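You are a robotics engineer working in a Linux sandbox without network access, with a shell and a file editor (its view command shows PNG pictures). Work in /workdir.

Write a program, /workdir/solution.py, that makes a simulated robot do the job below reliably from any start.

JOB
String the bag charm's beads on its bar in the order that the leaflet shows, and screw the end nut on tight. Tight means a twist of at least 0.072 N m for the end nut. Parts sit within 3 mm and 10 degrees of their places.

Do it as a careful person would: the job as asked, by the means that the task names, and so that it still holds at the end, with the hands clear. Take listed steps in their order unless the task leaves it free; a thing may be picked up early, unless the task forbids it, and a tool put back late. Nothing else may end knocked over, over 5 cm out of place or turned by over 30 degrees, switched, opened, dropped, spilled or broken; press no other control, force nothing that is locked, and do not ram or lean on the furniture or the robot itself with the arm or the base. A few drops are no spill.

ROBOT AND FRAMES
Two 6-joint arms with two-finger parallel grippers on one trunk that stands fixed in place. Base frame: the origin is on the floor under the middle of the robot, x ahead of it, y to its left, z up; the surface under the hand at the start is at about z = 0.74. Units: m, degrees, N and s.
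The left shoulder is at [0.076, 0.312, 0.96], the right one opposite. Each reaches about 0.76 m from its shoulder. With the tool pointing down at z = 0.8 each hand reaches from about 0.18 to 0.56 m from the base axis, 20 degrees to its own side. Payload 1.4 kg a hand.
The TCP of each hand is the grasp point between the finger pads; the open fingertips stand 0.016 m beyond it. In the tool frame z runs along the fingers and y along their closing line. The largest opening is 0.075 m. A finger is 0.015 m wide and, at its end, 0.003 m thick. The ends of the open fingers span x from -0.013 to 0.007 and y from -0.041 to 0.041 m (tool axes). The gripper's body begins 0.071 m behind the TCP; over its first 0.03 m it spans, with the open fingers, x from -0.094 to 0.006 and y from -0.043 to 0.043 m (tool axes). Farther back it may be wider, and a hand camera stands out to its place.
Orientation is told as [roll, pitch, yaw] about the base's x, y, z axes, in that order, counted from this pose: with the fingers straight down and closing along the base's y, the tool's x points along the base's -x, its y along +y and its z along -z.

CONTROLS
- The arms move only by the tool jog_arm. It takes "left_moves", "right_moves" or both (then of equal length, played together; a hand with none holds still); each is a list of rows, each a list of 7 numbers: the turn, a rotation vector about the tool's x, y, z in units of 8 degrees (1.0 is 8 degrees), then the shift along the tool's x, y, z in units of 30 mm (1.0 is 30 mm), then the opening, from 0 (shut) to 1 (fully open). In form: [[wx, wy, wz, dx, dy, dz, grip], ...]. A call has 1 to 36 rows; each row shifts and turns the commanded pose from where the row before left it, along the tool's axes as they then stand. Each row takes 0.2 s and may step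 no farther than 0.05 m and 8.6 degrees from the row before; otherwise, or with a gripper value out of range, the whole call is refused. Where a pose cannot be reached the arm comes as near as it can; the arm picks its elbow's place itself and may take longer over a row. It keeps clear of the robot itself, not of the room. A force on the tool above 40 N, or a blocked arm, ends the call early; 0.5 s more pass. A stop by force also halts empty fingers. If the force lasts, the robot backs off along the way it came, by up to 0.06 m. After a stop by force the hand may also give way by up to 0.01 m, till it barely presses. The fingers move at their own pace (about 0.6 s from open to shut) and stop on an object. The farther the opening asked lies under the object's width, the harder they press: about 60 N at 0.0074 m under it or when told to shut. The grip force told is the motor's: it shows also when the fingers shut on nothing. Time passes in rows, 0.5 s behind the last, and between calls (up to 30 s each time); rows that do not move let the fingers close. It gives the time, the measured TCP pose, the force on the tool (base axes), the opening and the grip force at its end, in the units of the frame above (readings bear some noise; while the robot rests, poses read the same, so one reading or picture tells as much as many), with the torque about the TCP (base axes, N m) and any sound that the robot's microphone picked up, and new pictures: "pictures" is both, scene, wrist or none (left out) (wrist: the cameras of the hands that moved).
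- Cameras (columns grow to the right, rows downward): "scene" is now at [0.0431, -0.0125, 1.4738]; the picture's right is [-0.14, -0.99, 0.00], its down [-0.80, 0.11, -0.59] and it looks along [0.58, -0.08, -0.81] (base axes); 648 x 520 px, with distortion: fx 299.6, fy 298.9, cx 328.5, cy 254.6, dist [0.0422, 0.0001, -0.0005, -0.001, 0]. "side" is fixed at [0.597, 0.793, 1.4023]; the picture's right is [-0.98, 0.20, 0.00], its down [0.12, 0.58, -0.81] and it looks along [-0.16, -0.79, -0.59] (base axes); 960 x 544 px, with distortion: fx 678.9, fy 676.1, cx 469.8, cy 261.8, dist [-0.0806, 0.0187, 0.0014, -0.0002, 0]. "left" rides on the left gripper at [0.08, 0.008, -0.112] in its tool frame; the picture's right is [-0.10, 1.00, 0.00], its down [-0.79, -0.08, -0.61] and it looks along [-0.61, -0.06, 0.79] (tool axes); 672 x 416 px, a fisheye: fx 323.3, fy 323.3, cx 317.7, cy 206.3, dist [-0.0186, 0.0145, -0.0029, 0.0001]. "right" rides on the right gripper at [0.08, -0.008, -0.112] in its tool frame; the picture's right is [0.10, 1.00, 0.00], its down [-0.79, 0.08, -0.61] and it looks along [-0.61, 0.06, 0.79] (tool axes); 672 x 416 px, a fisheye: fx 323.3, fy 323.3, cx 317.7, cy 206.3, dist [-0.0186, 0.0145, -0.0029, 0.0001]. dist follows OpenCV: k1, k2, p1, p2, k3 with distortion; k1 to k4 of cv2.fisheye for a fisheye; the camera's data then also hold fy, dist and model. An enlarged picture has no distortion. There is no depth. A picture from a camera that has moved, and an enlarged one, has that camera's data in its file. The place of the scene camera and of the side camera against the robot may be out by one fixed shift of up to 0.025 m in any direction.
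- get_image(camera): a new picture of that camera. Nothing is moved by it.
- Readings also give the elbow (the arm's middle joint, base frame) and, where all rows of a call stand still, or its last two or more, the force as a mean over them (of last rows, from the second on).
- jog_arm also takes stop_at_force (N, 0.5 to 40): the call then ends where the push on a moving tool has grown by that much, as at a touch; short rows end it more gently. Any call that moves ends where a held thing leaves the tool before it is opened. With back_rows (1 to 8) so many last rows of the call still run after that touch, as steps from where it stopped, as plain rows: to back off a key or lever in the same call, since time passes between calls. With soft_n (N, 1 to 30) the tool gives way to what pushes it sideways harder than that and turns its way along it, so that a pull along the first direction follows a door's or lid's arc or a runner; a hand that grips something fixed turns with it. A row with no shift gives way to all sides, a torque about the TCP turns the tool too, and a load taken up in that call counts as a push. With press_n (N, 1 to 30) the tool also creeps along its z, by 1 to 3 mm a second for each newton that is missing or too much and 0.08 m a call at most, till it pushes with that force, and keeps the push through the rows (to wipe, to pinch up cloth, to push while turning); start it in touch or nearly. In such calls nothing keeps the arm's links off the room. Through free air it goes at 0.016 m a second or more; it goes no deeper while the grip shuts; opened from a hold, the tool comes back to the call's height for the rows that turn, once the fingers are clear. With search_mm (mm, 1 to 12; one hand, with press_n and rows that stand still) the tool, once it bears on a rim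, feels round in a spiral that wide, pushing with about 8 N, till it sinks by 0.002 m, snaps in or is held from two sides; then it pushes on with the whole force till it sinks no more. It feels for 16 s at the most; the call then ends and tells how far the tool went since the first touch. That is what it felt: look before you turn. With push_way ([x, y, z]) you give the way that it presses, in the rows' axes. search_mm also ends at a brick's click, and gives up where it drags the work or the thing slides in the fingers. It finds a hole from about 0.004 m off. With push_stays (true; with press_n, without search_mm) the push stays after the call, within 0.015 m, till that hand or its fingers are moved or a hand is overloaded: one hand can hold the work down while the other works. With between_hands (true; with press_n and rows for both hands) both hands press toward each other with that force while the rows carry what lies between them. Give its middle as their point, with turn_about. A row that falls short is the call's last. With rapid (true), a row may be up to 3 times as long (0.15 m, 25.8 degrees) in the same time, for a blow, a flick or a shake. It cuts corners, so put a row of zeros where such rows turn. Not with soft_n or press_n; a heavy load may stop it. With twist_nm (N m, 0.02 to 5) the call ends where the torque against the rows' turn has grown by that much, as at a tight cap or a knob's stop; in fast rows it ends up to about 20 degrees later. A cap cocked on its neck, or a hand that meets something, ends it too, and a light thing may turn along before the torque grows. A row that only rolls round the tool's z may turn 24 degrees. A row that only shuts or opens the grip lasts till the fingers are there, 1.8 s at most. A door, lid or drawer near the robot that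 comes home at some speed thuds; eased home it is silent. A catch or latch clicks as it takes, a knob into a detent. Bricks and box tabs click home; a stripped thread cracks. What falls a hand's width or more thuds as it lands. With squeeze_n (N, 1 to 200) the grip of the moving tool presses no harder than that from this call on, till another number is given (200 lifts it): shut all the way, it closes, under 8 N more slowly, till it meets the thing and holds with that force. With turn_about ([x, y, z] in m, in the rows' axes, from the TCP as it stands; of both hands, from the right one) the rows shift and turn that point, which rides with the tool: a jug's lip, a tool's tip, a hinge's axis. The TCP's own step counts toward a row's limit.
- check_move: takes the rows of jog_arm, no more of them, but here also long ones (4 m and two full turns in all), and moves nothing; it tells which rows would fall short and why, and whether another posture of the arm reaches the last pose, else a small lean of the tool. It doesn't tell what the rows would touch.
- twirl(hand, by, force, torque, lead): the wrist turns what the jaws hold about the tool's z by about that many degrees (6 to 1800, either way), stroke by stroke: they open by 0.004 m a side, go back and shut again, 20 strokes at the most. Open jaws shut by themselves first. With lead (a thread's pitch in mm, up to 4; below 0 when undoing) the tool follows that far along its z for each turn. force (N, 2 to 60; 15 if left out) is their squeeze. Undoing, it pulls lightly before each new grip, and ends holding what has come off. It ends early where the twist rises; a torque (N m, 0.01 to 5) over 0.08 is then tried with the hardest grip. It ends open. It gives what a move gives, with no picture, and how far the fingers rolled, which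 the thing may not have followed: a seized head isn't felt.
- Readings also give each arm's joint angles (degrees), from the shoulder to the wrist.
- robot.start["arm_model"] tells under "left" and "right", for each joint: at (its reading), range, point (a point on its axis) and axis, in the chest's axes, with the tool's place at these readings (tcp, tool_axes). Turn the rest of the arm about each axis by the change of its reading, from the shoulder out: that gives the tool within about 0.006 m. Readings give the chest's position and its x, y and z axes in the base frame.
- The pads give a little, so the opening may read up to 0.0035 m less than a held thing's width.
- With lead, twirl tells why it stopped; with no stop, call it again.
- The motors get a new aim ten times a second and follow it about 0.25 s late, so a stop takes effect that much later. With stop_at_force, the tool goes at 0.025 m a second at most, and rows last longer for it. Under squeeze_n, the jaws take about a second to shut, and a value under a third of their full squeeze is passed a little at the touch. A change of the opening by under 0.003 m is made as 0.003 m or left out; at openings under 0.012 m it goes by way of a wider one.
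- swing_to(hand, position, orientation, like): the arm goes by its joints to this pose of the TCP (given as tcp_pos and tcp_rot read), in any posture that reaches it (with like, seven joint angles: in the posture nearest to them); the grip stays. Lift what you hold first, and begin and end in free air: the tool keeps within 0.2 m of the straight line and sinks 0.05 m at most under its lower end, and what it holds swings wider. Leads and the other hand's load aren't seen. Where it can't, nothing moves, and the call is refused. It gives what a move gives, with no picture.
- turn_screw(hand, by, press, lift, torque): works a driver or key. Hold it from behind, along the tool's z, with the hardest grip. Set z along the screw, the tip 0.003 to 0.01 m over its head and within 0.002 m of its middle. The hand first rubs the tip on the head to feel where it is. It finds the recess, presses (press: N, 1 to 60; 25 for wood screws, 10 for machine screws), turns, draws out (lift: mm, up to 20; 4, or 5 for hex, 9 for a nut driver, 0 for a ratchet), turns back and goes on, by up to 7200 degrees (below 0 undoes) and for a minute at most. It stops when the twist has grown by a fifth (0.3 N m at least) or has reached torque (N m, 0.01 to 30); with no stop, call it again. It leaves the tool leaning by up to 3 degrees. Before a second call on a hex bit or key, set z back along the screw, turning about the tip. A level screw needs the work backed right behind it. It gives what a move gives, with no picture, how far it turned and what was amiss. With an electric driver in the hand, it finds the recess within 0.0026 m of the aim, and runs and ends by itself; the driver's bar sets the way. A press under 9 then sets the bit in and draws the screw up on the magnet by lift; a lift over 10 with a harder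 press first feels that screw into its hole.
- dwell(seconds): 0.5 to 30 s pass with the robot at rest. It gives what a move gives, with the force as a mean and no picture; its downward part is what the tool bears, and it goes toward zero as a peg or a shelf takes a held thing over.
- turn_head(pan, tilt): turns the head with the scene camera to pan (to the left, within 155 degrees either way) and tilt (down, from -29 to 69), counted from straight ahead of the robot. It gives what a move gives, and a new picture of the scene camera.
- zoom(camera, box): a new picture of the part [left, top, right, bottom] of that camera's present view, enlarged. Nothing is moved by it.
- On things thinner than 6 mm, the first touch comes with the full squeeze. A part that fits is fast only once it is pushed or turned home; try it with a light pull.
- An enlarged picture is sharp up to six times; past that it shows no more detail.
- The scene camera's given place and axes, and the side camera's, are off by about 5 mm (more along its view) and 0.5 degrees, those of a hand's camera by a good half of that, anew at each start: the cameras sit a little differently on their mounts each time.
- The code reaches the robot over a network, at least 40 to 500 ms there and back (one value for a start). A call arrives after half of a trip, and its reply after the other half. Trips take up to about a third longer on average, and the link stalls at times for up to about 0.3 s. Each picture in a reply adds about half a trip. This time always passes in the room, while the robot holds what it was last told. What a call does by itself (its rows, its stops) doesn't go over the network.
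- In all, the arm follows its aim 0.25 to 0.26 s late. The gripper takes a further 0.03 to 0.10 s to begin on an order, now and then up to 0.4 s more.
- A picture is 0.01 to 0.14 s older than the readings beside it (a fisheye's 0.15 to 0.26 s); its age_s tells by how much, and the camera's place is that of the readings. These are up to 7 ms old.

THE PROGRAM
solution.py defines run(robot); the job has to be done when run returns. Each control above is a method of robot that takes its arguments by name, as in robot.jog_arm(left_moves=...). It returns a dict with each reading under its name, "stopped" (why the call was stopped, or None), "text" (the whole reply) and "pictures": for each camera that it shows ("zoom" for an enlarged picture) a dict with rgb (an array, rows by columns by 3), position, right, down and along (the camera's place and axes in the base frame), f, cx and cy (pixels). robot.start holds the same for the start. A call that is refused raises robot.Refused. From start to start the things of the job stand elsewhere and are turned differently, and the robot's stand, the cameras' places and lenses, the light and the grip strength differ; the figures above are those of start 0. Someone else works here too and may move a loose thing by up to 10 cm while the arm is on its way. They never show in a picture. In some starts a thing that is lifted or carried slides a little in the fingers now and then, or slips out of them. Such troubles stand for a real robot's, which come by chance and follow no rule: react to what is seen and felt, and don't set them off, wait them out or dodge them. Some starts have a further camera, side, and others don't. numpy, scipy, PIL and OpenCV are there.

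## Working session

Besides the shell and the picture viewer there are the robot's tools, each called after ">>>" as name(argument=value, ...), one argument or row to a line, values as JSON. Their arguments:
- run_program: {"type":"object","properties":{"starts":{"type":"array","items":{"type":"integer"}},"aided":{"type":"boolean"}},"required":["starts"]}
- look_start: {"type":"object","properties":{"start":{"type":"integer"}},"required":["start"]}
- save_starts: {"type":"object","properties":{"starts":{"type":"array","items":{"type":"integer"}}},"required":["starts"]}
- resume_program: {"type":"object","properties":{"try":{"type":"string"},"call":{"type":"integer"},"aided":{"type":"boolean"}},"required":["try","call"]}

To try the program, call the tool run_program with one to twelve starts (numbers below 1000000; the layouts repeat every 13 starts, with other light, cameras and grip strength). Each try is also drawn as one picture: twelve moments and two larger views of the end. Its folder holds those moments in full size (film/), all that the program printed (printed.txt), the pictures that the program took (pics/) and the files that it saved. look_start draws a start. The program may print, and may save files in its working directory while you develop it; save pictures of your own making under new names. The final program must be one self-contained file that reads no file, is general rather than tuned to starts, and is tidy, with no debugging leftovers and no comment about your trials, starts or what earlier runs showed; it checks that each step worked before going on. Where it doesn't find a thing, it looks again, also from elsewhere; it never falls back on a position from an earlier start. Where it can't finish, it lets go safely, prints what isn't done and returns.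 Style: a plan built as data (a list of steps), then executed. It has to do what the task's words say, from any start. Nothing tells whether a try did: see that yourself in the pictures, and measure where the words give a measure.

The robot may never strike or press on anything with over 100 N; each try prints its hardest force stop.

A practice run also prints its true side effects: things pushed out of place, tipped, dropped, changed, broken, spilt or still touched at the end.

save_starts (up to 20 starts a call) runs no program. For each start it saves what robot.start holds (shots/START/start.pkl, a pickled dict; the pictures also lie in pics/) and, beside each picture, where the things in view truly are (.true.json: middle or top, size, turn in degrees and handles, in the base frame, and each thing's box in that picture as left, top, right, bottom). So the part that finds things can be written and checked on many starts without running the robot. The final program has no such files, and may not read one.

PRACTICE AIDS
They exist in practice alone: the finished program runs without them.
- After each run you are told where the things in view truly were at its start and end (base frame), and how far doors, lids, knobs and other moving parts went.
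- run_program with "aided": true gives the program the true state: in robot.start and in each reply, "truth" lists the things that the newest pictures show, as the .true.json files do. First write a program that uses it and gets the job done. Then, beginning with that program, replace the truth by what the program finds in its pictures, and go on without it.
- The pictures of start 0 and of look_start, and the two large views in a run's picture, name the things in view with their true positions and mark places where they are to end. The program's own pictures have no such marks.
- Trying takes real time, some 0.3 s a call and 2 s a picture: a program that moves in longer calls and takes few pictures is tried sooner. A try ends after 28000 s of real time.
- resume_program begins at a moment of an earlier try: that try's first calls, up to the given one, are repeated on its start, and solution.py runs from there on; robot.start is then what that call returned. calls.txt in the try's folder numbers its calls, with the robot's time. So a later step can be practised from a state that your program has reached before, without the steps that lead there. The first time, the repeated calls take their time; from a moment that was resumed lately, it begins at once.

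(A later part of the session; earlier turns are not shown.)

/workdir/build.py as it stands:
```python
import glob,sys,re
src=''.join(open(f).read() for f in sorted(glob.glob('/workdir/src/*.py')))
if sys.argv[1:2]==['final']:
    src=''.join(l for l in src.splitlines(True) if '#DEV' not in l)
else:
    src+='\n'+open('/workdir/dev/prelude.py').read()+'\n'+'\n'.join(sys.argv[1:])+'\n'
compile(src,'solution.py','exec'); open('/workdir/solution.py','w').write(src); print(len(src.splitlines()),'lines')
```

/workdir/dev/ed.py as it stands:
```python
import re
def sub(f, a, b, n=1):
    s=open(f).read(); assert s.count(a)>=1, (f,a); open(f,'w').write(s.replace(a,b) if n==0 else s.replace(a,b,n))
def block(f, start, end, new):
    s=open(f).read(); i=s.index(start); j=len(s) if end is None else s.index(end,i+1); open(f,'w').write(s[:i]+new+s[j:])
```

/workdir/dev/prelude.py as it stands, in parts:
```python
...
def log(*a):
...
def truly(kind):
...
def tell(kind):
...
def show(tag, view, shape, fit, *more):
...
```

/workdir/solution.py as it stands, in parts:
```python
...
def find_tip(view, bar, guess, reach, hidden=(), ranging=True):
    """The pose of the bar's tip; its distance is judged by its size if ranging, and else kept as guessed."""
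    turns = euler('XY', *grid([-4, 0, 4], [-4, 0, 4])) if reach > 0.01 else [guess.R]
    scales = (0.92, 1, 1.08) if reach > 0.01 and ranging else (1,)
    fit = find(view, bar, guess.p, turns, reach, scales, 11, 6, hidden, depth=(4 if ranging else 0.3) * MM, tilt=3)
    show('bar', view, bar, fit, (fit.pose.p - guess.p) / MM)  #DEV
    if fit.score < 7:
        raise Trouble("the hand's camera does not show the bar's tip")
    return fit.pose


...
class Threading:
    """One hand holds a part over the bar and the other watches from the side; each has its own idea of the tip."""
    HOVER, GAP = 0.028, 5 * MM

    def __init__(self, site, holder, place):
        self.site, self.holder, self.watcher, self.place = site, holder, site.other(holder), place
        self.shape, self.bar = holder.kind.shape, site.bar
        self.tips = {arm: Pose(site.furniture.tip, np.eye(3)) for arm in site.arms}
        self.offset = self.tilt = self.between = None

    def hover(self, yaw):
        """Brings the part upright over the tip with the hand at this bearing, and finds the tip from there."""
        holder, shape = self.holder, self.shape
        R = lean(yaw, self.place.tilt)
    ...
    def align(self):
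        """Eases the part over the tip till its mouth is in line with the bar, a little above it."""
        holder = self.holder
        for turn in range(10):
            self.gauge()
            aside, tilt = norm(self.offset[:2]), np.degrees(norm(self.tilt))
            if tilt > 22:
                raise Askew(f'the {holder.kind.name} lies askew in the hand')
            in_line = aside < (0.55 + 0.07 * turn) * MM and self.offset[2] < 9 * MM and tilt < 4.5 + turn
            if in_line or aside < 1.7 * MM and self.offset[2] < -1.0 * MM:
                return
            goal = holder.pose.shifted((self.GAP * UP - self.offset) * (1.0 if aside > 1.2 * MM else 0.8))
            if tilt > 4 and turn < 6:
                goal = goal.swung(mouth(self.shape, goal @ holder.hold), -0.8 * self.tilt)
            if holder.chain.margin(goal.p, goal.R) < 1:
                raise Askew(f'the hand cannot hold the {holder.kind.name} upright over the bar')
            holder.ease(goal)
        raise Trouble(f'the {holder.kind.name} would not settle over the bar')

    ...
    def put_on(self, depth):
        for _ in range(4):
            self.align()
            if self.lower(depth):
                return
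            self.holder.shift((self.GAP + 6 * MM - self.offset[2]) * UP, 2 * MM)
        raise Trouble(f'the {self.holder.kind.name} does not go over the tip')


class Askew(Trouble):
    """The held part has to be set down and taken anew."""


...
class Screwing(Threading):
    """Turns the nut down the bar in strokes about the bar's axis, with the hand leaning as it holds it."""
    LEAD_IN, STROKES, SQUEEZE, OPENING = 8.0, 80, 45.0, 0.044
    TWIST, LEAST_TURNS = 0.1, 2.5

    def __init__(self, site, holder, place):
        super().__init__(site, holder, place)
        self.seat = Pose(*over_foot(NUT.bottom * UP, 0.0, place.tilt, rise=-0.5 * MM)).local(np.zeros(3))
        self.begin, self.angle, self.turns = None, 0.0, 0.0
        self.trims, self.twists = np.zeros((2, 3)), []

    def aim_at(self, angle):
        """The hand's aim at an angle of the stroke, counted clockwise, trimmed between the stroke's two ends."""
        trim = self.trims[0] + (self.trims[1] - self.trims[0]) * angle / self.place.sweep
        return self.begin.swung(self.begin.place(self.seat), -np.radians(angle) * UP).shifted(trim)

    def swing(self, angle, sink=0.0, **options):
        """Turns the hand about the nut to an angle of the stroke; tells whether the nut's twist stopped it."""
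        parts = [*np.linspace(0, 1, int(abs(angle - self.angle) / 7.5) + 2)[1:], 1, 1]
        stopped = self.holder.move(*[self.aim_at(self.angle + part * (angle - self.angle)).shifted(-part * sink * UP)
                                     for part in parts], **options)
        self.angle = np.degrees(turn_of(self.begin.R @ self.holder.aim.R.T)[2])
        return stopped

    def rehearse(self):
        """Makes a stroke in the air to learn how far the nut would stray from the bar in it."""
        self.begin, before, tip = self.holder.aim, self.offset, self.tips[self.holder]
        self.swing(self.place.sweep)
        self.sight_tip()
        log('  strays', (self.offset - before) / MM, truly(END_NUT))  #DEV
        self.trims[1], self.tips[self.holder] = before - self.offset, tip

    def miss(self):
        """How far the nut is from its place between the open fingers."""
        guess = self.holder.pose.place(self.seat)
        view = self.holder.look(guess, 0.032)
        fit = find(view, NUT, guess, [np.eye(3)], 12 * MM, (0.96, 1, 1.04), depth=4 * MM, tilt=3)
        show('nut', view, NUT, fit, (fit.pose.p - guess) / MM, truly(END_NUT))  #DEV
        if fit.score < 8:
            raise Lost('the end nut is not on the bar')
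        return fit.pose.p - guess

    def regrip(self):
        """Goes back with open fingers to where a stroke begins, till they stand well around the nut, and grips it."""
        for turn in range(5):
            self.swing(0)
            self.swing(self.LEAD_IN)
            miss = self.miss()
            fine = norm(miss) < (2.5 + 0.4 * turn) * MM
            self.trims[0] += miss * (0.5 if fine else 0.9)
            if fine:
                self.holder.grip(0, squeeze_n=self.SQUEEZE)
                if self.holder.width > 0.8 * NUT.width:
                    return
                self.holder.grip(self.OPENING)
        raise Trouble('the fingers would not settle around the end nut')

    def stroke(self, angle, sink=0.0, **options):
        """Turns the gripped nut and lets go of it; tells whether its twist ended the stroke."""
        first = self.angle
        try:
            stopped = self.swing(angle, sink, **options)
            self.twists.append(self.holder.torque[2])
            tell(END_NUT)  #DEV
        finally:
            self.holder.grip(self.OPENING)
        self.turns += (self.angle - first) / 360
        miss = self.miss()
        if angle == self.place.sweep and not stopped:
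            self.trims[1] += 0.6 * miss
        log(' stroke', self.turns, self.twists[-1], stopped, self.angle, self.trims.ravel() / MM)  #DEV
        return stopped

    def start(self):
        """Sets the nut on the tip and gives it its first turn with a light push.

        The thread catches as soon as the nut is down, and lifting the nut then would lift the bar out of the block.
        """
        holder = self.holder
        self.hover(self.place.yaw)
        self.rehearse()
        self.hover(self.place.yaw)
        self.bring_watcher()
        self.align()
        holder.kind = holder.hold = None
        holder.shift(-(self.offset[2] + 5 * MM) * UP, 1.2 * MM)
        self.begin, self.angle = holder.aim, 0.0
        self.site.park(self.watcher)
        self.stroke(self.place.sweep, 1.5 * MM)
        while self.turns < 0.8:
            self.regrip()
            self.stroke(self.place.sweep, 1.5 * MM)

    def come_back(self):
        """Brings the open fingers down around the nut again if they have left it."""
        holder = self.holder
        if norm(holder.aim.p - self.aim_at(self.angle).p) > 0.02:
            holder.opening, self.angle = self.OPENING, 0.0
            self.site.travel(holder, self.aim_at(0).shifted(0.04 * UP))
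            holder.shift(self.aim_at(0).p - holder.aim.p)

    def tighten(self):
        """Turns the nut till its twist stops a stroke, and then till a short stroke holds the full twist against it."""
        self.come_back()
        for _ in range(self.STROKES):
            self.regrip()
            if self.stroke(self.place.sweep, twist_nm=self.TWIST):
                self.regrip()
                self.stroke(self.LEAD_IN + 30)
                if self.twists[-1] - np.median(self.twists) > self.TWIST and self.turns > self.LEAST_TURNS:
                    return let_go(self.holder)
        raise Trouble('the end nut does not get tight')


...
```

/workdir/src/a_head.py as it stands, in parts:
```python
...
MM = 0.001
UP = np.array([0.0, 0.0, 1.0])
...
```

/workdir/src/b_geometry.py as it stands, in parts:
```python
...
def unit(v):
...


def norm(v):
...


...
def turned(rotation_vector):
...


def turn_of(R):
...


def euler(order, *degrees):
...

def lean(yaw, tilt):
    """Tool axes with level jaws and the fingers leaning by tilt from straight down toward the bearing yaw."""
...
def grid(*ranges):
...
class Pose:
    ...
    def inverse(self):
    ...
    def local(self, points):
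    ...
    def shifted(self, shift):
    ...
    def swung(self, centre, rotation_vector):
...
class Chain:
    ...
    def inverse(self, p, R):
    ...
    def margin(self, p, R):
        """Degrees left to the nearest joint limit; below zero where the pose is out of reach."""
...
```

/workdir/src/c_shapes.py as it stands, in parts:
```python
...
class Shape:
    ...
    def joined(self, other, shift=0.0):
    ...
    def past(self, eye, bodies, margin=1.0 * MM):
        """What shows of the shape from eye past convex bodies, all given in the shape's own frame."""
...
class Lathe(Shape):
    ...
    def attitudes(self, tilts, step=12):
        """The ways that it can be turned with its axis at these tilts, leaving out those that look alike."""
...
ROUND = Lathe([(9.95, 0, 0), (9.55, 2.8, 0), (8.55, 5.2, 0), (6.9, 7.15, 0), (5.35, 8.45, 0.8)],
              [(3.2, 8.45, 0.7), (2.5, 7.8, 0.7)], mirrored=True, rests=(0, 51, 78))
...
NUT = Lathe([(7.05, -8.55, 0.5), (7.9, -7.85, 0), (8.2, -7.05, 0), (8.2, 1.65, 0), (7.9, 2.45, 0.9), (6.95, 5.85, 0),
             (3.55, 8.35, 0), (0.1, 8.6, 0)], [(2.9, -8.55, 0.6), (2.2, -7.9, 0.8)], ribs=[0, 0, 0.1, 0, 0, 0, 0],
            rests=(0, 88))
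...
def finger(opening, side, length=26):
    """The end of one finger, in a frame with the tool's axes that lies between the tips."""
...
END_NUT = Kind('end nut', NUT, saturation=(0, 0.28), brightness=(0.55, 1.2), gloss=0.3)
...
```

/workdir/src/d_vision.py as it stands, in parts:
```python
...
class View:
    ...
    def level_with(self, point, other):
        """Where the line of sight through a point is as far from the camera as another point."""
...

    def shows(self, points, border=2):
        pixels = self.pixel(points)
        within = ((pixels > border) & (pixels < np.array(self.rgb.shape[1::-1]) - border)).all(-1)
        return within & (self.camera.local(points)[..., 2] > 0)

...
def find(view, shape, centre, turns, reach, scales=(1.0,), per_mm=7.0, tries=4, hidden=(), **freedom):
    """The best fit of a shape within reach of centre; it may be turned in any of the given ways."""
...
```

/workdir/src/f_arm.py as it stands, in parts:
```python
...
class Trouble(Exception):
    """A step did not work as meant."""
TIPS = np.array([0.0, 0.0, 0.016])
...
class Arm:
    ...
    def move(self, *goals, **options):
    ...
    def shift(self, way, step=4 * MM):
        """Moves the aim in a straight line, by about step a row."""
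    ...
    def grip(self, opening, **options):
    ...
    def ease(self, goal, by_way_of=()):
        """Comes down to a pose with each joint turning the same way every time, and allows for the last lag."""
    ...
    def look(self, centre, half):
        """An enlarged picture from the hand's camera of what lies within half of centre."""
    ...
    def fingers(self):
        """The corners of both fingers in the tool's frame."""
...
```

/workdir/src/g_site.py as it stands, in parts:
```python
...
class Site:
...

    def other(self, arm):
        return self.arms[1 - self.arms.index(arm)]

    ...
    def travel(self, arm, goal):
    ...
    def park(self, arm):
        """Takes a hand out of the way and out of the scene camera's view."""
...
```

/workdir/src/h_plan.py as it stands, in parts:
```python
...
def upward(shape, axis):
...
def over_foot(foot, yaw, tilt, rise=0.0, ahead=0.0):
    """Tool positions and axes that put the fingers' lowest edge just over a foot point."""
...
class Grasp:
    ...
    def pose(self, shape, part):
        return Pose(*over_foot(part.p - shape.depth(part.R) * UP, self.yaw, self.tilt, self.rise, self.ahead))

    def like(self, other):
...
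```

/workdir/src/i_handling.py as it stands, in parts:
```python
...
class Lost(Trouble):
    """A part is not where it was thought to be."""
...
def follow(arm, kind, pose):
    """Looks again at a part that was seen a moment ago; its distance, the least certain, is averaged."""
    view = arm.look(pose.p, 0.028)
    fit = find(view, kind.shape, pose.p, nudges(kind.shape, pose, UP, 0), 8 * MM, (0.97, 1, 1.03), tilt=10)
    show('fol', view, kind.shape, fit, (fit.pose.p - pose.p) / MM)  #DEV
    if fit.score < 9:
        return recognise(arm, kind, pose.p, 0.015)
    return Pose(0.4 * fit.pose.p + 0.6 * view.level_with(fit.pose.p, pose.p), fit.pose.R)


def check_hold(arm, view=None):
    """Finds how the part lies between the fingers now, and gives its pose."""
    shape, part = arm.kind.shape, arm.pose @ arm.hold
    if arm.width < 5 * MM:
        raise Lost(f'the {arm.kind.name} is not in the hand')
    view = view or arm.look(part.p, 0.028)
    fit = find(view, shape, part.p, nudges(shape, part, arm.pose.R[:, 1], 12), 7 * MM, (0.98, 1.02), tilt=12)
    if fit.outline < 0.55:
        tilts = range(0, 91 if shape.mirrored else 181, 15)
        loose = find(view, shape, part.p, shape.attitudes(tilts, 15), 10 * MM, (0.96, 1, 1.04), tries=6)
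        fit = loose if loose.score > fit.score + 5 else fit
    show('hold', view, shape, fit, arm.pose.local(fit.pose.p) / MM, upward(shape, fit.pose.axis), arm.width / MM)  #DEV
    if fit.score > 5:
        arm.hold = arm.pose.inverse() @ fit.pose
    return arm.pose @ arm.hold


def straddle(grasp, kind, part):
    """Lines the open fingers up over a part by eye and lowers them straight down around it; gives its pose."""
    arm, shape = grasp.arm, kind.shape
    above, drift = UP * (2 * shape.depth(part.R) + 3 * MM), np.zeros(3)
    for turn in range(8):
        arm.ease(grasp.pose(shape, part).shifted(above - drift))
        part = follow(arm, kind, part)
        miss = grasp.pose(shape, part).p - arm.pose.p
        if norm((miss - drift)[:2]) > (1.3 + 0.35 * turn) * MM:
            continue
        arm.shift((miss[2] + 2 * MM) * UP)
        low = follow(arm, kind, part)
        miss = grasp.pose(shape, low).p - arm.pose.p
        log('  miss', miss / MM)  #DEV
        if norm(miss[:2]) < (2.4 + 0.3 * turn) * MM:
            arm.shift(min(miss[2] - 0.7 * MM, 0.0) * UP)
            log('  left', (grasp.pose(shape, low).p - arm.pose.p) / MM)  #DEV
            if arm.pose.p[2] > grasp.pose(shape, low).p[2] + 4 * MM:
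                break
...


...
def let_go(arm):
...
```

```bash
cd /workdir && cp -r src /tmp/src_022 && cat > src/j_bar.py <<'E'


# ------------------------------------------------------------------------------------------- at the bar

class Askew(Trouble):
    """The held part has to be set down and taken anew."""


def find_tip(view, bar, guess, reach, hidden=(), ranging=True):
    """The pose of the bar's tip; its distance is judged by its size if ranging, and else kept as guessed."""
    turns = euler('XY', *grid([-4, 0, 4], [-4, 0, 4])) if reach > 0.01 else [guess.R]
    scales = (0.92, 1, 1.08) if reach > 0.01 and ranging else (1,)
    fit = find(view, bar, guess.p, turns, reach, scales, 11, 6, hidden, depth=(4 if ranging else 0.3) * MM, tilt=3)
    show('bar', view, bar, fit, (fit.pose.p - guess.p) / MM)  #DEV
    if fit.score < 7:
        raise Trouble("the hand's camera does not show the bar's tip")
    return fit.pose


def find_hand(view, holder, guess, reach, hidden):
    """The pose of a hand that holds a part, by its fingers as the other hand's camera sees them from the side."""
    tips = guess @ Pose(TIPS, np.eye(3))
    eye, sight = tips.local(view.camera.p), unit(tips.p - view.camera.p)
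    near = np.sign(eye[1])
    ahead = [finger(holder.width, near, 45).corners, holder.hold.place(holder.kind.shape.corners) - TIPS]
    jaws = finger(holder.width, near, 24).joined(finger(holder.width, -near, 24).past(eye, ahead, 0.5 * MM))
    angles = np.radians([-8, -4, 0, 4, 8] if reach > 0.01 else [0])
    turns = [turned(roll * sight + yaw * UP) @ tips.R for roll in angles for yaw in angles]
    fit = find(view, jaws, tips.p, turns, reach, per_mm=5, tries=6, hidden=hidden, depth=1 * MM, tilt=2)
    show('jaws', view, jaws, fit, (fit.pose.p - tips.p) / MM, np.degrees(turn_of(fit.pose.R @ tips.R.T)))  #DEV
    if fit.score < 14:
        raise Trouble(f"the other hand's camera does not show the {holder.side} fingers")
    return Pose(view.level_with(fit.pose.p, tips.p), fit.pose.R) @ Pose(-TIPS, np.eye(3))


def find_held(view, holder, hand):
    """The pose of a held part seen from the side, looked for along the line on which the holder's camera sees it."""
    shape, part = holder.kind.shape, hand @ holder.hold
    along = unit(holder.hold.p - holder.pose.local(holder.eye))
    line = hand.R @ along
    across = unit(np.cross(line, np.cross(UP, line)))
    near = min((hand.place(corners) for corners in holder.fingers()), key=lambda c: norm(c[-1] - view.camera.p))
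    turns = [part.R @ spin for spin in euler('Z', np.arange(-12, 13, 6) if shape.sides else [0])]
    fits = [find(view, shape, part.p + way * line + MM * across, turns, 2.4 * MM, tries=3, hidden=[near],
                 depth=2 * MM, tilt=2.5) for way in np.arange(-8, 5, 4) * MM]
    strays = np.array([view.level_with(fit.pose.p, part.p) - part.p for fit in fits]) / MM
    best = np.argmax([fit.score for fit in fits] - 0.04 * (strays @ line) ** 2 - 0.6 * (strays @ across - 1) ** 2)
    show('side', view, shape, fits[best], strays[best] @ line, strays[best] @ across)  #DEV
    holder.hold = holder.hold.shifted(strays[best] @ line * MM * along)
    return fits[best].pose


def mouth(shape, part):
    return part.p + shape.bottom * upward(shape, part.axis)


class Threading:
    """One hand holds a part over the bar and the other watches from the side; each has its own idea of the tip.

    offset is the way from the tip to the part's lower mouth, tilt the turn from the bar's axis to the part's,
    and between takes poses from the holder's readings to the watcher's.
    """
    HOVER, NEAR, GAP = 0.045, 0.014, 5 * MM

    def __init__(self, site, holder, place):
        self.site, self.holder, self.watcher, self.place = site, holder, site.other(holder), place
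        self.shape, self.bar = holder.kind.shape, site.bar
        self.tips = {arm: Pose(site.furniture.tip, np.eye(3)) for arm in site.arms}
        self.offset = self.tilt = self.between = None

    def hover(self, height):
        """Brings the part upright over the tip, and finds the tip from there."""
        R = lean(self.place.yaw, self.place.tilt)
        middle = self.tips[self.holder].p + (height - self.shape.bottom) * UP
        self.site.travel(self.holder, Pose(middle - R @ self.holder.hold.p, R))
        self.sight_tip()

    def sight_tip(self):
        holder, shape = self.holder, self.shape
        part = check_hold(holder)
        view = holder.look(self.tips[holder].p - 6 * MM * UP, 0.05)
        self.tips[holder] = find_tip(view, self.bar, self.tips[holder], 0.036, [part.place(shape.corners)])
        self.offset = mouth(shape, part) - self.tips[holder].p

    def bring_watcher(self):
        """Lowers the part to near the tip, and lets the other hand's camera find first the fingers and then the tip."""
        holder, watcher = self.holder, self.watcher
        holder.ease(holder.pose.shifted(self.NEAR * UP - self.offset))
        self.site.travel(watcher, self.place.watch)
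        guess = holder.pose.shifted(self.site.furniture.tip - self.tips[holder].p)
        hand = find_hand(watcher.look(guess.p, 0.075), holder, guess, 0.042, self.blinkers())
        self.between = hand @ holder.pose.inverse()
        tip = Pose(self.between.place(self.tips[holder].p), np.eye(3))
        hidden = [(hand @ holder.hold).place(self.shape.corners), *map(hand.place, holder.fingers())]
        self.tips[watcher] = find_tip(watcher.look(tip.p, 0.035), self.bar, tip, 0.014, hidden, self.site.free < 0.012)

    def blinkers(self):
        return [self.watcher.pose.place(corners) for corners in self.watcher.fingers()]

    def gauge(self, tip_shows=True):
        """Measures the offset and the tilt with both cameras."""
        holder, watcher, shape = self.holder, self.watcher, self.shape
        middle = (holder.pose.place(holder.hold.p) + self.tips[holder].p) / 2
        half = 0.028 + max(0.0, middle[2] - self.tips[holder].p[2])
        own, side = holder.look(middle, half), watcher.look(self.between.place(middle + 4 * MM * UP), half + 4 * MM)
        part, guess = check_hold(holder, own), self.between @ holder.pose
        hand = find_hand(side, holder, guess, 9 * MM, self.blinkers())
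        self.between = self.between.shifted(hand.place(TIPS) - guess.place(TIPS))
        beside = find_held(side, holder, hand)
        if tip_shows:
            for arm, view, seen, reach in (holder, own, part, 8 * MM), (watcher, side, beside, 3 * MM):
                with suppress(Trouble):
                    self.tips[arm] = find_tip(view, self.bar, self.tips[arm], reach, [seen.place(shape.corners)],
                                              ranging=arm is holder)
        planes, offsets, tilts = [], [], []
        for view, seen, tip in (own, part, self.tips[holder]), (side, beside, self.tips[watcher]):
            plumb = turned(np.cross(tip.axis, UP))
            ray = plumb @ unit(mouth(shape, seen) - view.camera.p)
            across = unit(np.cross(ray, UP))
            planes.append(np.outer(across, across) if view is own else np.eye(3) - np.outer(ray, ray))
            offsets.append(planes[-1] @ plumb @ (view.camera.p - tip.p))
            tilts.append(planes[-1] @ (plumb @ upward(shape, seen.axis) - UP))
        self.offset = np.linalg.solve(sum(planes), sum(offsets))
        self.tilt = np.cross(UP, np.linalg.solve(sum(planes) + 9 * np.outer(UP, UP), sum(tilts)))
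        log('  gauge', self.offset / MM, np.degrees(self.tilt[:2]), truly(holder.kind))  #DEV

    def align(self, ahead=0.0):
        """Eases the part over the tip till its mouth is a little above it, and in line with the bar or so far ahead."""
        holder = self.holder
        place = self.GAP * UP + ahead * euler('Z', self.place.yaw)[:, 0]
        for turn in range(10):
            self.gauge()
            aside, tilt = norm((place - self.offset)[:2]), np.degrees(norm(self.tilt))
            if tilt > 22:
                raise Askew(f'the {holder.kind.name} lies askew in the hand')
            in_line = aside < (0.55 + 0.07 * turn) * MM and self.offset[2] < 9 * MM and tilt < 5.5 + turn
            if in_line or aside < 1.7 * MM and self.offset[2] < -1.0 * MM:
                return
            goal = holder.pose.shifted((place - self.offset) * (1.0 if aside > 1.2 * MM else 0.8))
            if tilt > 5 and turn < 6:
                goal = goal.swung(mouth(self.shape, goal @ holder.hold), -0.7 * self.tilt)
            if holder.chain.margin(goal.p, goal.R) < 1:
                raise Askew(f'the hand cannot hold the {holder.kind.name} upright over the bar')
            holder.ease(goal)
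        raise Trouble(f'the {holder.kind.name} would not settle over the bar')

    def lower(self, depth):
        """Lowers the part till the tip is about depth inside it; tells whether it went."""
        for push in range(4):
            entered = self.offset[2] < -2 * MM
            if push > 1 and not entered:
                break
            self.holder.shift(-(self.offset[2] + (depth if entered else 4 * MM)) * UP, 1.2 * MM)
            self.gauge(tip_shows=False)
            if norm(self.offset[:2]) > 5 * MM:
                break
            if self.offset[2] < -0.6 * depth:
                return True
        return False

    def put_on(self, depth):
        for ahead in 0, 0, 1.3 * MM, -1.3 * MM:
            self.align(ahead)
            if self.lower(depth):
                return
            self.holder.shift((self.GAP + 10 * MM - self.offset[2]) * UP, 2 * MM)
        raise Trouble(f'the {self.holder.kind.name} does not go over the tip')


def string_bead(site, holder, place):
    threading = Threading(site, holder, place)
    threading.hover(threading.HOVER)
    threading.bring_watcher()
    threading.put_on(min(1.6 * holder.kind.shape.top, 11 * MM))
    let_go(holder)


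class Screwing(Threading):
    """Turns the nut down the bar in strokes about the bar's axis, with the hand leaning as it holds it.

    begin is the hand's aim at the start of a stroke, and seat the nut's place in the tool's frame.
    """
    LEAD_IN, STROKES, SQUEEZE, OPENING = 8.0, 80, 45.0, 0.044
    TWIST, LEAST_TURNS = 0.1, 2.5

    def __init__(self, site, holder, place):
        super().__init__(site, holder, place)
        self.begin, self.seat, self.angle, self.turns = None, None, 0.0, 0.0
        self.trims, self.twists = np.zeros((2, 3)), []

    def aim_at(self, angle):
        """The hand's aim at an angle of the stroke, counted clockwise, trimmed between the stroke's two ends."""
        trim = self.trims[0] + (self.trims[1] - self.trims[0]) * angle / self.place.sweep
        return self.begin.swung(self.begin.place(self.seat), -np.radians(angle) * UP).shifted(trim)

    def swing(self, angle, sink=0.0, **options):
        """Turns the hand about the nut to an angle of the stroke; tells whether the nut's twist stopped it."""
        parts = [*np.linspace(0, 1, int(abs(angle - self.angle) / 7.5) + 2)[1:], 1, 1]
        stopped = self.holder.move(*[self.aim_at(self.angle + part * (angle - self.angle)).shifted(-part * sink * UP)
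                                     for part in parts], **options)
        self.angle = np.degrees(turn_of(self.begin.R @ self.holder.aim.R.T)[2])
        return stopped

    def rehearse(self):
        """Makes a stroke in the air to learn how far the nut would stray from the bar in it."""
        holder = self.holder
        self.seat = holder.hold.p
        self.hover(0.03)
        self.begin, before, tip = holder.aim, holder.pose.place(self.seat), self.tips[holder]
        self.swing(self.place.sweep)
        self.sight_tip()
        self.trims[1] = (before - tip.p) - (holder.pose.place(self.seat) - self.tips[holder].p)
        log('  strays', -self.trims[1] / MM, truly(END_NUT))  #DEV
        self.tips[holder] = tip

    def miss(self):
        """How far the nut is from its seat between the open fingers.

        The nut mirrors its surroundings along its outline, so its distance is taken from the beads under it.
        """
        guess = self.holder.pose.place(self.seat)
        view = self.holder.look(guess - 0.012 * UP, 0.038)
        last = self.site.strung[-1].shape
        rise = (last.top + 3 * MM - NUT.bottom) * UP
        crown = self.site.crown(view.camera.p - guess + rise, NUT.corners + rise)
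        beads = find(view, crown, guess - rise, last.attitudes([0]), 0.014, (0.94, 0.98, 1.02, 1.06), tries=6,
                     depth=8 * MM, tilt=3)
        show('crown', view, crown, beads, (beads.pose.p + rise - guess) / MM)  #DEV
        if beads.score < 10:
            raise Trouble("the hand's camera does not show the beads under the end nut")
        place = beads.pose.place(rise)
        nut = find(view, NUT, place, [beads.pose.R], 4 * MM, depth=2 * MM, tilt=2)
        show('nut', view, NUT, nut, (view.level_with(nut.pose.p, place) - guess) / MM, truly(END_NUT))  #DEV
        if nut.score < 8:
            raise Lost('the end nut is not on the bar')
        return view.level_with(nut.pose.p, place) - guess

    def regrip(self):
        """Goes back with open fingers to where a stroke begins, till they stand well around the nut, and grips it."""
        for turn in range(7):
            self.swing(0)
            self.swing(self.LEAD_IN)
            miss = self.miss()
            fine = norm(miss) < (2.5 + 0.5 * turn) * MM
            self.trims[0] += miss * (0.4 if fine else 0.75)
            if fine:
                self.holder.grip(0, squeeze_n=self.SQUEEZE)
                if self.holder.width > 0.8 * NUT.width:
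                    return
                self.holder.grip(self.OPENING)
        raise Trouble('the fingers would not settle around the end nut')

    def stroke(self, angle, sink=0.0, **options):
        """Turns the gripped nut and lets go of it; tells whether its twist ended the stroke."""
        first = self.angle
        try:
            stopped = self.swing(angle, sink, **options)
            self.twists.append(self.holder.torque[2])
            tell(END_NUT)  #DEV
        finally:
            self.holder.grip(self.OPENING)
        self.turns += (self.angle - first) / 360
        miss = self.miss()
        if angle == self.place.sweep and not stopped:
            self.trims[1] += 0.6 * miss
        log(' stroke', self.turns, self.twists[-1], stopped, self.angle, self.trims.ravel() / MM)  #DEV
        return stopped

    def set_on(self):
        """Lowers the nut onto the tip.

        The thread catches as soon as the nut is down, and lifting the nut then would lift the bar out of the block.
        """
        holder = self.holder
        self.hover(self.HOVER)
        self.bring_watcher()
        self.gauge()
        self.site.park(self.watcher)
        self.rehearse()
        self.hover(0.03)
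        self.bring_watcher()
        self.align()
        self.seat, holder.kind, holder.hold = holder.hold.p, None, None
        holder.shift(-(self.offset[2] + 5 * MM) * UP, 1.2 * MM)
        self.begin, self.angle = holder.aim, 0.0
        self.site.park(self.watcher)

    def start(self):
        """Sets the nut on the tip and gives it its first turn with a light push."""
        self.set_on()
        self.stroke(self.place.sweep, 1.5 * MM)
        seat = Pose(*over_foot(NUT.bottom * UP, 0.0, self.place.tilt, rise=-0.5 * MM)).local(np.zeros(3))
        self.begin, self.seat = self.begin @ Pose(self.seat - seat, np.eye(3)), seat
        while self.turns < 0.8:
            self.regrip()
            self.stroke(self.place.sweep, 1.5 * MM)

    def come_back(self):
        """Brings the open fingers down around the nut again if they have left it."""
        holder = self.holder
        if norm(holder.aim.p - self.aim_at(self.angle).p) > 0.02:
            holder.opening, self.angle = self.OPENING, 0.0
            self.site.travel(holder, self.aim_at(0).shifted(0.04 * UP))
            holder.shift(self.aim_at(0).p - holder.aim.p)

    def tighten(self):
        """Turns the nut till its twist stops a stroke, and then till a short stroke holds the full twist against it."""
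        self.come_back()
        for _ in range(self.STROKES):
            self.regrip()
            if self.stroke(self.place.sweep, twist_nm=self.TWIST):
                self.regrip()
                self.stroke(self.LEAD_IN + 30)
                if self.twists[-1] - np.median(self.twists) > self.TWIST and self.turns > self.LEAST_TURNS:
                    return let_go(self.holder)
        raise Trouble('the end nut does not get tight')
E
python - <<'E'
exec(open('/workdir/dev/ed.py').read())
sub('src/g_site.py','''    def other(self, arm):''','''    def crown(self, eye, cap):
        """What shows from eye of the last beads on the bar under a cap, all about the last bead's middle."""
        *_, under, last = [kind.shape for kind in self.strung]
        crown, drop = last.past(eye, [cap]), (last.top + under.top) * UP
        if not (last.sides or under.sides):
            crown = crown.joined(under.past(eye + drop, [last.corners + drop]), -drop)
            crown.extent = drop[2] + under.top
        return crown

    def other(self, arm):''')
sub('src/h_plan.py','''        return Pose(*over_foot(part.p - shape.depth(part.R) * UP, self.yaw, self.tilt, self.rise, self.ahead))
''','''        """The hand's pose. It stays short of a glossy ball, whose mirroring rim makes it look farther than it is."""
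        ahead = self.ahead - (3 if shape is ROUND else 1) * MM
        return Pose(*over_foot(part.p - shape.depth(part.R) * UP, self.yaw, self.tilt, self.rise, ahead))
''')
f='src/i_handling.py'
sub(f,'''8 * MM, (0.97, 1, 1.03), tilt=10)''','''8 * MM, (0.97, 1, 1.03), tilt=5)''')
sub(f,'''    return Pose(0.4 * fit.pose.p + 0.6 * view.level_with(fit.pose.p, pose.p), fit.pose.R)
''','''    return view.steadied(fit.pose, pose)
''')
sub(f,'''    """Looks again at a part that was seen a moment ago; its distance, the least certain, is averaged."""''','''    """Looks again at a part that was seen a moment ago."""''')
sub(f,'''        arm.hold = arm.pose.inverse() @ fit.pose
''','''        arm.hold = arm.pose.inverse() @ view.steadied(fit.pose, part)
''')
sub(f,'''low).p[2] + 4 * MM:''','''low).p[2] + 6.5 * MM:''')
sub('src/d_vision.py','''    def shows(self''','''    def steadied(self, pose, earlier):
        """A fitted pose whose distance, the least certain of it, is averaged with an earlier one's."""
        return Pose(0.4 * pose.p + 0.6 * self.level_with(pose.p, earlier.p), pose.R)

    def shows(self''')
E
python build.py; rm -rf runs/0[01]*/pics runs/02[01]*/pics; df -h . | tail -1
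```

```text
1933 lines
/dev/vda        252G  3.7G   78G   5% /
```

>>> run_program(
  starts=[1,4,5,6,9,10,12,0],
  aided=true,
)

```text
start 1: the program ran to its end; ended at 1232 s after 745 calls; force stops 0; side effects: none; picture: runs/023_start1/film.png
truly, at the start (base frame, m): gold spacer bead middle [0.542, 0.15, 0.757], turned 75.0 degrees; teal round bead middle [0.624, -0.177, 0.749], turned -33.0 degrees; white hexagon bead middle [0.592, -0.086, 0.749], turned 101.0 degrees; pink melon bead middle [0.525, 0.25, 0.762], turned 155.0 degrees; yellow cube bead middle [0.474, 0.27, 0.76], turned 86.0 degrees; purple round bead middle [0.577, 0.136, 0.76], turned -70.0 degrees; black spacer bead middle [0.469, -0.185, 0.747], turned 91.0 degrees; end nut middle [0.487, -0.021, 0.748], turned -117.0 degrees; green hexagon bead middle [0.498, 0.154, 0.759], turned -90.0 degrees; bead board middle [0.529, -0.143, 0.749], turned -80.0 degrees; red round bead middle [0.553, -0.114, 0.76], turned -80.0 degrees; bead board middle [0.526, 0.204, 0.749], turned -90.0 degrees; charm bar middle [0.55, 0.055, 0.819], turned -90.0 degrees; beading block middle [0.55, 0.055, 0.756], turned -90.0 degrees
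truly, at the end (base frame, m): gold spacer bead middle [0.55, 0.055, 0.781], turned 61.0 degrees; teal round bead middle [0.55, 0.055, 0.794], turned 94.0 degrees; white hexagon bead middle [0.55, 0.055, 0.81], turned 64.0 degrees; pink melon bead middle [0.55, 0.055, 0.828], turned 127.0 degrees; yellow cube bead middle [0.55, 0.054, 0.847], turned 107.0 degrees; purple round bead middle [0.55, 0.055, 0.863], turned -89.0 degrees; black spacer bead middle [0.55, 0.055, 0.877], turned 73.0 degrees; end nut middle [0.55, 0.055, 0.89], turned 177.0 degrees; bead board middle [0.528, -0.143, 0.749], turned -80.0 degrees; bead board middle [0.526, 0.202, 0.749], turned -89.0 degrees; red round bead middle [0.551, -0.114, 0.76], turned -80.0 degrees; green hexagon bead middle [0.498, 0.152, 0.759], turned -89.0 degrees
The charm is finished.

start 4: the program ran to its end; ended at 2040 s after 1166 calls; force stops 0; side effects: none; picture: runs/023_start4/film.png
truly, at the start (base frame, m): gold spacer bead middle [0.597, 0.261, 0.747], turned -171.0 degrees; teal round bead middle [0.626, -0.115, 0.749], turned 118.0 degrees; white hexagon bead middle [0.503, 0.051, 0.759], turned 29.0 degrees; pink melon bead middle [0.525, 0.341, 0.762], turned -32.0 degrees; yellow cube bead middle [0.59, 0.327, 0.76], turned -180.0 degrees; purple round bead middle [0.584, 0.414, 0.76], turned -174.0 degrees; black spacer bead middle [0.471, -0.031, 0.745], turned 2.0 degrees; end nut middle [0.468, -0.097, 0.748], turned 150.0 degrees; bead board middle [0.535, 0.338, 0.749], turned -82.0 degrees; green hexagon bead middle [0.514, 0.285, 0.759], turned -82.0 degrees
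truly, at the end (base frame, m): gold spacer bead middle [0.55, 0.155, 0.781], turned 111.0 degrees; teal round bead middle [0.551, 0.155, 0.794], turned 97.0 degrees; white hexagon bead middle [0.55, 0.156, 0.81], turned -56.0 degrees; pink melon bead middle [0.55, 0.155, 0.828], turned -104.0 degrees; yellow cube bead middle [0.551, 0.156, 0.847], turned 134.0 degrees; purple round bead middle [0.55, 0.155, 0.863], turned 40.0 degrees; black spacer bead middle [0.55, 0.155, 0.877], turned 1.0 degrees; end nut middle [0.55, 0.155, 0.89], turned -87.0 degrees; bead board middle [0.534, 0.337, 0.749], turned -83.0 degrees; green hexagon bead middle [0.512, 0.285, 0.759], turned -83.0 degrees; bead board middle [0.54, -0.015, 0.749], turned -90.0 degrees
Trying to string the teal round bead: the hand's camera does not show the bar's tip.
Trying to string the yellow cube bead: the yellow cube bead would not settle over the bar.
Trying to string the purple round bead: the purple round bead does not go over the tip.
The charm is finished.

start 5: the program ran to its end; ended at 1384 s after 846 calls; force stops 0; side effects: none; picture: runs/023_start5/film.png
truly, at the start (base frame, m): gold spacer bead middle [0.485, 0.196, 0.757], turned 14.0 degrees; teal round bead middle [0.49, -0.222, 0.76], turned -9.0 degrees; white hexagon bead middle [0.505, -0.076, 0.759], turned 61.0 degrees; pink melon bead middle [0.592, 0.187, 0.762], turned -70.0 degrees; yellow cube bead middle [0.567, 0.28, 0.748], turned -1.0 degrees; purple round bead middle [0.415, 0.145, 0.749], turned 25.0 degrees; black spacer bead middle [0.482, -0.17, 0.757], turned -174.0 degrees; end nut middle [0.597, -0.247, 0.749], turned -107.0 degrees
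truly, at the end (base frame, m): gold spacer bead middle [0.55, 0.006, 0.781], turned -13.0 degrees; teal round bead middle [0.55, 0.006, 0.794], turned -24.0 degrees; white hexagon bead middle [0.55, 0.006, 0.81], turned 57.0 degrees; pink melon bead middle [0.551, 0.006, 0.828], turned -92.0 degrees; yellow cube bead middle [0.551, 0.006, 0.847], turned 23.0 degrees; purple round bead middle [0.55, 0.006, 0.863], turned 80.0 degrees; black spacer bead middle [0.55, 0.005, 0.877], turned 120.0 degrees; end nut middle [0.55, 0.005, 0.89], turned -26.0 degrees; bead board middle [0.545, 0.176, 0.749], turned -91.0 degrees; green hexagon bead middle [0.517, 0.127, 0.759], turned -91.0 degrees; bead board middle [0.544, -0.151, 0.749], turned -101.0 degrees
Trying to start the end nut: the end nut would not settle over the bar.
The charm is finished.

start 6: the program ran to its end; ended at 1260 s after 714 calls; force stops 0; side effects: none; picture: runs/023_start6/film.png
truly, at the start (base frame, m): gold spacer bead middle [0.53, 0.233, 0.757], turned -130.0 degrees; teal round bead middle [0.523, -0.306, 0.749], turned 95.0 degrees; white hexagon bead middle [0.489, -0.186, 0.759], turned 80.0 degrees; pink melon bead middle [0.523, 0.165, 0.762], turned 73.0 degrees; yellow cube bead middle [0.467, 0.085, 0.748], turned -102.0 degrees; purple round bead middle [0.617, 0.306, 0.749], turned 48.0 degrees; black spacer bead middle [0.499, -0.087, 0.757], turned -7.0 degrees; end nut middle [0.579, -0.09, 0.76], turned 115.0 degrees; bead board middle [0.531, -0.166, 0.749], turned -92.0 degrees; red round bead middle [0.56, -0.142, 0.76], turned -92.0 degrees; charm bar middle [0.55, 0.005, 0.819], turned -90.0 degrees; beading block middle [0.55,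 0.005, 0.756], turned -90.0 degrees; green hexagon bead middle [0.51, 0.121, 0.759], turned -91.0 degrees
truly, at the end (base frame, m): gold spacer bead middle [0.551, 0.005, 0.781], turned -144.0 degrees; teal round bead middle [0.551, 0.005, 0.794], turned -141.0 degrees; white hexagon bead middle [0.55, 0.005, 0.81], turned 106.0 degrees; pink melon bead middle [0.55, 0.006, 0.828], turned 54.0 degrees; yellow cube bead middle [0.551, 0.006, 0.847], turned -124.0 degrees; purple round bead middle [0.55, 0.005, 0.863], turned -98.0 degrees; black spacer bead middle [0.55, 0.005, 0.877], turned -108.0 degrees; end nut middle [0.55, 0.005, 0.89], turned 108.0 degrees; bead board middle [0.531, -0.166, 0.749], turned -92.0 degrees; bead board middle [0.538, 0.171, 0.749], turned -91.0 degrees; green hexagon bead middle [0.509, 0.122, 0.759], turned -91.0 degrees
Trying to screw the end nut tight: the hand's camera does not show the beads under the end nut.
The charm is finished.

start 9: the program ran to its end; ended at 1197 s after 742 calls; force stops 0; side effects: none; picture: runs/023_start9/film.png
truly, at the start (base frame, m): gold spacer bead middle [0.547, 0.186, 0.757], turned 6.0 degrees; teal round bead middle [0.556, -0.075, 0.748], turned 15.0 degrees; white hexagon bead middle [0.522, -0.242, 0.759], turned 18.0 degrees; pink melon bead middle [0.588, 0.113, 0.762], turned 179.0 degrees; yellow cube bead middle [0.578, 0.237, 0.76], turned 48.0 degrees; purple round bead middle [0.501, 0.246, 0.76], turned -15.0 degrees; black spacer bead middle [0.449, -0.16, 0.745], turned -90.0 degrees; end nut middle [0.571, -0.233, 0.76], turned 78.0 degrees
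truly, at the end (base frame, m): gold spacer bead middle [0.55, 0.006, 0.781], turned -15.0 degrees; teal round bead middle [0.55, 0.006, 0.794], turned -16.0 degrees; white hexagon bead middle [0.55, 0.006, 0.81], turned 52.0 degrees; pink melon bead middle [0.55, 0.006, 0.828], turned 165.0 degrees; yellow cube bead middle [0.55, 0.005, 0.847], turned 15.0 degrees; purple round bead middle [0.55, 0.006, 0.863], turned -19.0 degrees; black spacer bead middle [0.55, 0.006, 0.877], turned -95.0 degrees; end nut middle [0.55, 0.005, 0.89], turned 106.0 degrees; green hexagon bead middle [0.513, 0.117, 0.759], turned -95.0 degrees; bead board middle [0.545, 0.164, 0.749], turned -95.0 degrees; bead board middle [0.54, -0.165, 0.749], turned -90.0 degrees
Trying to string the teal round bead: the other hand's camera does not show the right fingers.
The charm is finished.

start 10: the program ran to its end; ended at 989 s after 533 calls; force stops 0; side effects: charm jig was pushed out of place; picture: runs/023_start10/film.png
truly, at the start (base frame, m): gold spacer bead middle [0.568, 0.232, 0.757], turned 132.0 degrees; teal round bead middle [0.503, -0.102, 0.76], turned 97.0 degrees; white hexagon bead middle [0.486, -0.209, 0.747], turned -43.0 degrees; pink melon bead middle [0.57, 0.144, 0.762], turned -39.0 degrees; yellow cube bead middle [0.553, 0.195, 0.76], turned -90.0 degrees; purple round bead middle [0.635, 0.286, 0.749], turned -121.0 degrees; black spacer bead middle [0.502, -0.025, 0.745], turned -92.0 degrees; end nut middle [0.561, -0.243, 0.748], turned 175.0 degrees
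truly, at the end (base frame, m): gold spacer bead middle [0.572, 0.08, 0.781], turned 140.0 degrees; teal round bead middle [0.453, 0.009, 0.748], turned 39.0 degrees; white hexagon bead middle [0.486, -0.209, 0.747], turned -43.0 degrees; pink melon bead middle [0.551, 0.177, 0.762], turned -42.0 degrees; yellow cube bead middle [0.542, 0.206, 0.76], turned -89.0 degrees; purple round bead middle [0.635, 0.286, 0.749], turned -121.0 degrees; black spacer bead middle [0.502, -0.025, 0.745], turned -92.0 degrees; end nut middle [0.561, -0.243, 0.748], turned 175.0 degrees; bead board middle [0.54, -0.115, 0.749], turned -90.0 degrees; bead board middle [0.514, 0.23, 0.749], turned -89.0 degrees; green hexagon bead middle [0.487, 0.18, 0.759], turned -89.0 degrees
Trying to string the teal round bead: the teal round bead lies askew in the hand.
Trying to string the teal round bead: the hand cannot hold the teal round bead upright over the bar.
Trying to string the teal round bead: the hand's camera does not show the bar's tip.
Trying to string the teal round bead: the hand's camera does not show the bar's tip.
Trying to string the teal round bead: the hand's camera does not show the bar's tip.
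Trying to string the teal round bead: the hand's camera does not show the bar's tip.
Trying to string the teal round bead: the teal round bead is not where it was seen.
Trying to string the teal round bead: the hand's camera does not show the bar's tip.
Trying to string the teal round bead: the hand's camera does not show the bar's tip.
Trying to string the teal round bead: the hand's camera does not show the bar's tip.
Not done: string the teal round bead; string the white hexagon bead; string the pink melon bead; string the yellow cube bead; string the purple round bead; string the black spacer bead; start the end nut; screw the end nut tight.

start 12: the program ran to its end; ended at 1295 s after 670 calls; force stops 0; side effects: none; picture: runs/023_start12/film.png
truly, at the start (base frame, m): gold spacer bead middle [0.54, 0.121, 0.757], turned 176.0 degrees; teal round bead middle [0.419, -0.111, 0.749], turned -88.0 degrees; white hexagon bead middle [0.463, -0.316, 0.747], turned -118.0 degrees; pink melon bead middle [0.559, 0.169, 0.762], turned -157.0 degrees; yellow cube bead middle [0.614, 0.057, 0.748], turned 102.0 degrees; purple round bead middle [0.445, 0.187, 0.748], turned 138.0 degrees; black spacer bead middle [0.548, -0.135, 0.757], turned -52.0 degrees; end nut middle [0.536, -0.179, 0.76], turned 37.0 degrees; bead board middle [0.541, -0.207, 0.749], turned -94.0 degrees; red round bead middle [0.571, -0.184, 0.76], turned -94.0 degrees; charm bar middle [0.55, -0.045, 0.819], turned -90.0 degrees; beading block middle [0.55, -0.045, 0.756], turned -90.0 degrees; green hexagon bead middle [0.514, 0.076, 0.759], turned -92.0 degrees
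truly, at the end (base frame, m): gold spacer bead middle [0.55, -0.046, 0.781], turned 154.0 degrees; teal round bead middle [0.55, -0.045, 0.794], turned -93.0 degrees; white hexagon bead middle [0.55, -0.045, 0.81], turned -72.0 degrees; pink melon bead middle [0.55, -0.046, 0.828], turned -177.0 degrees; yellow cube bead middle [0.551, -0.046, 0.847], turned -120.0 degrees; purple round bead middle [0.55, -0.045, 0.863], turned 90.0 degrees; black spacer bead middle [0.55, -0.045, 0.877], turned -140.0 degrees; end nut middle [0.55, -0.045, 0.89], turned 47.0 degrees; bead board middle [0.543, 0.125, 0.749], turned -92.0 degrees; green hexagon bead middle [0.514, 0.076, 0.759], turned -92.0 degrees; bead board middle [0.541, -0.208, 0.749], turned -95.0 degrees
The charm is finished.

start 0: the program ran to its end; ended at 1039 s after 640 calls; force stops 0; side effects: none; picture: runs/023_start0/film.png
truly, at the start (base frame, m): gold spacer bead middle [0.56, 0.209, 0.757], turned -131.0 degrees; teal round bead middle [0.568, -0.191, 0.76], turned 21.0 degrees; white hexagon bead middle [0.528, -0.19, 0.759], turned -69.0 degrees; pink melon bead middle [0.551, 0.113, 0.762], turned 86.0 degrees; yellow cube bead middle [0.581, 0.294, 0.748], turned 105.0 degrees; purple round bead middle [0.484, 0.22, 0.76], turned 172.0 degrees; black spacer bead middle [0.471, -0.129, 0.745], turned -89.0 degrees; end nut middle [0.482, -0.178, 0.76], turned -145.0 degrees
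truly, at the end (base frame, m): gold spacer bead middle [0.55, 0.005, 0.781], turned -146.0 degrees; teal round bead middle [0.55, 0.005, 0.794], turned 33.0 degrees; white hexagon bead middle [0.55, 0.005, 0.81], turned -80.0 degrees; pink melon bead middle [0.55, 0.005, 0.828], turned 59.0 degrees; yellow cube bead middle [0.55, 0.006, 0.847], turned 98.0 degrees; purple round bead middle [0.549, 0.005, 0.863], turned 150.0 degrees; black spacer bead middle [0.549, 0.005, 0.877], turned -158.0 degrees; end nut middle [0.55, 0.005, 0.89], turned -125.0 degrees; bead board middle [0.54, 0.175, 0.749], turned -90.0 degrees; bead board middle [0.539, -0.165, 0.749], turned -90.0 degrees; green hexagon bead middle [0.512, 0.125, 0.759], turned -90.0 degrees
The charm is finished.
```

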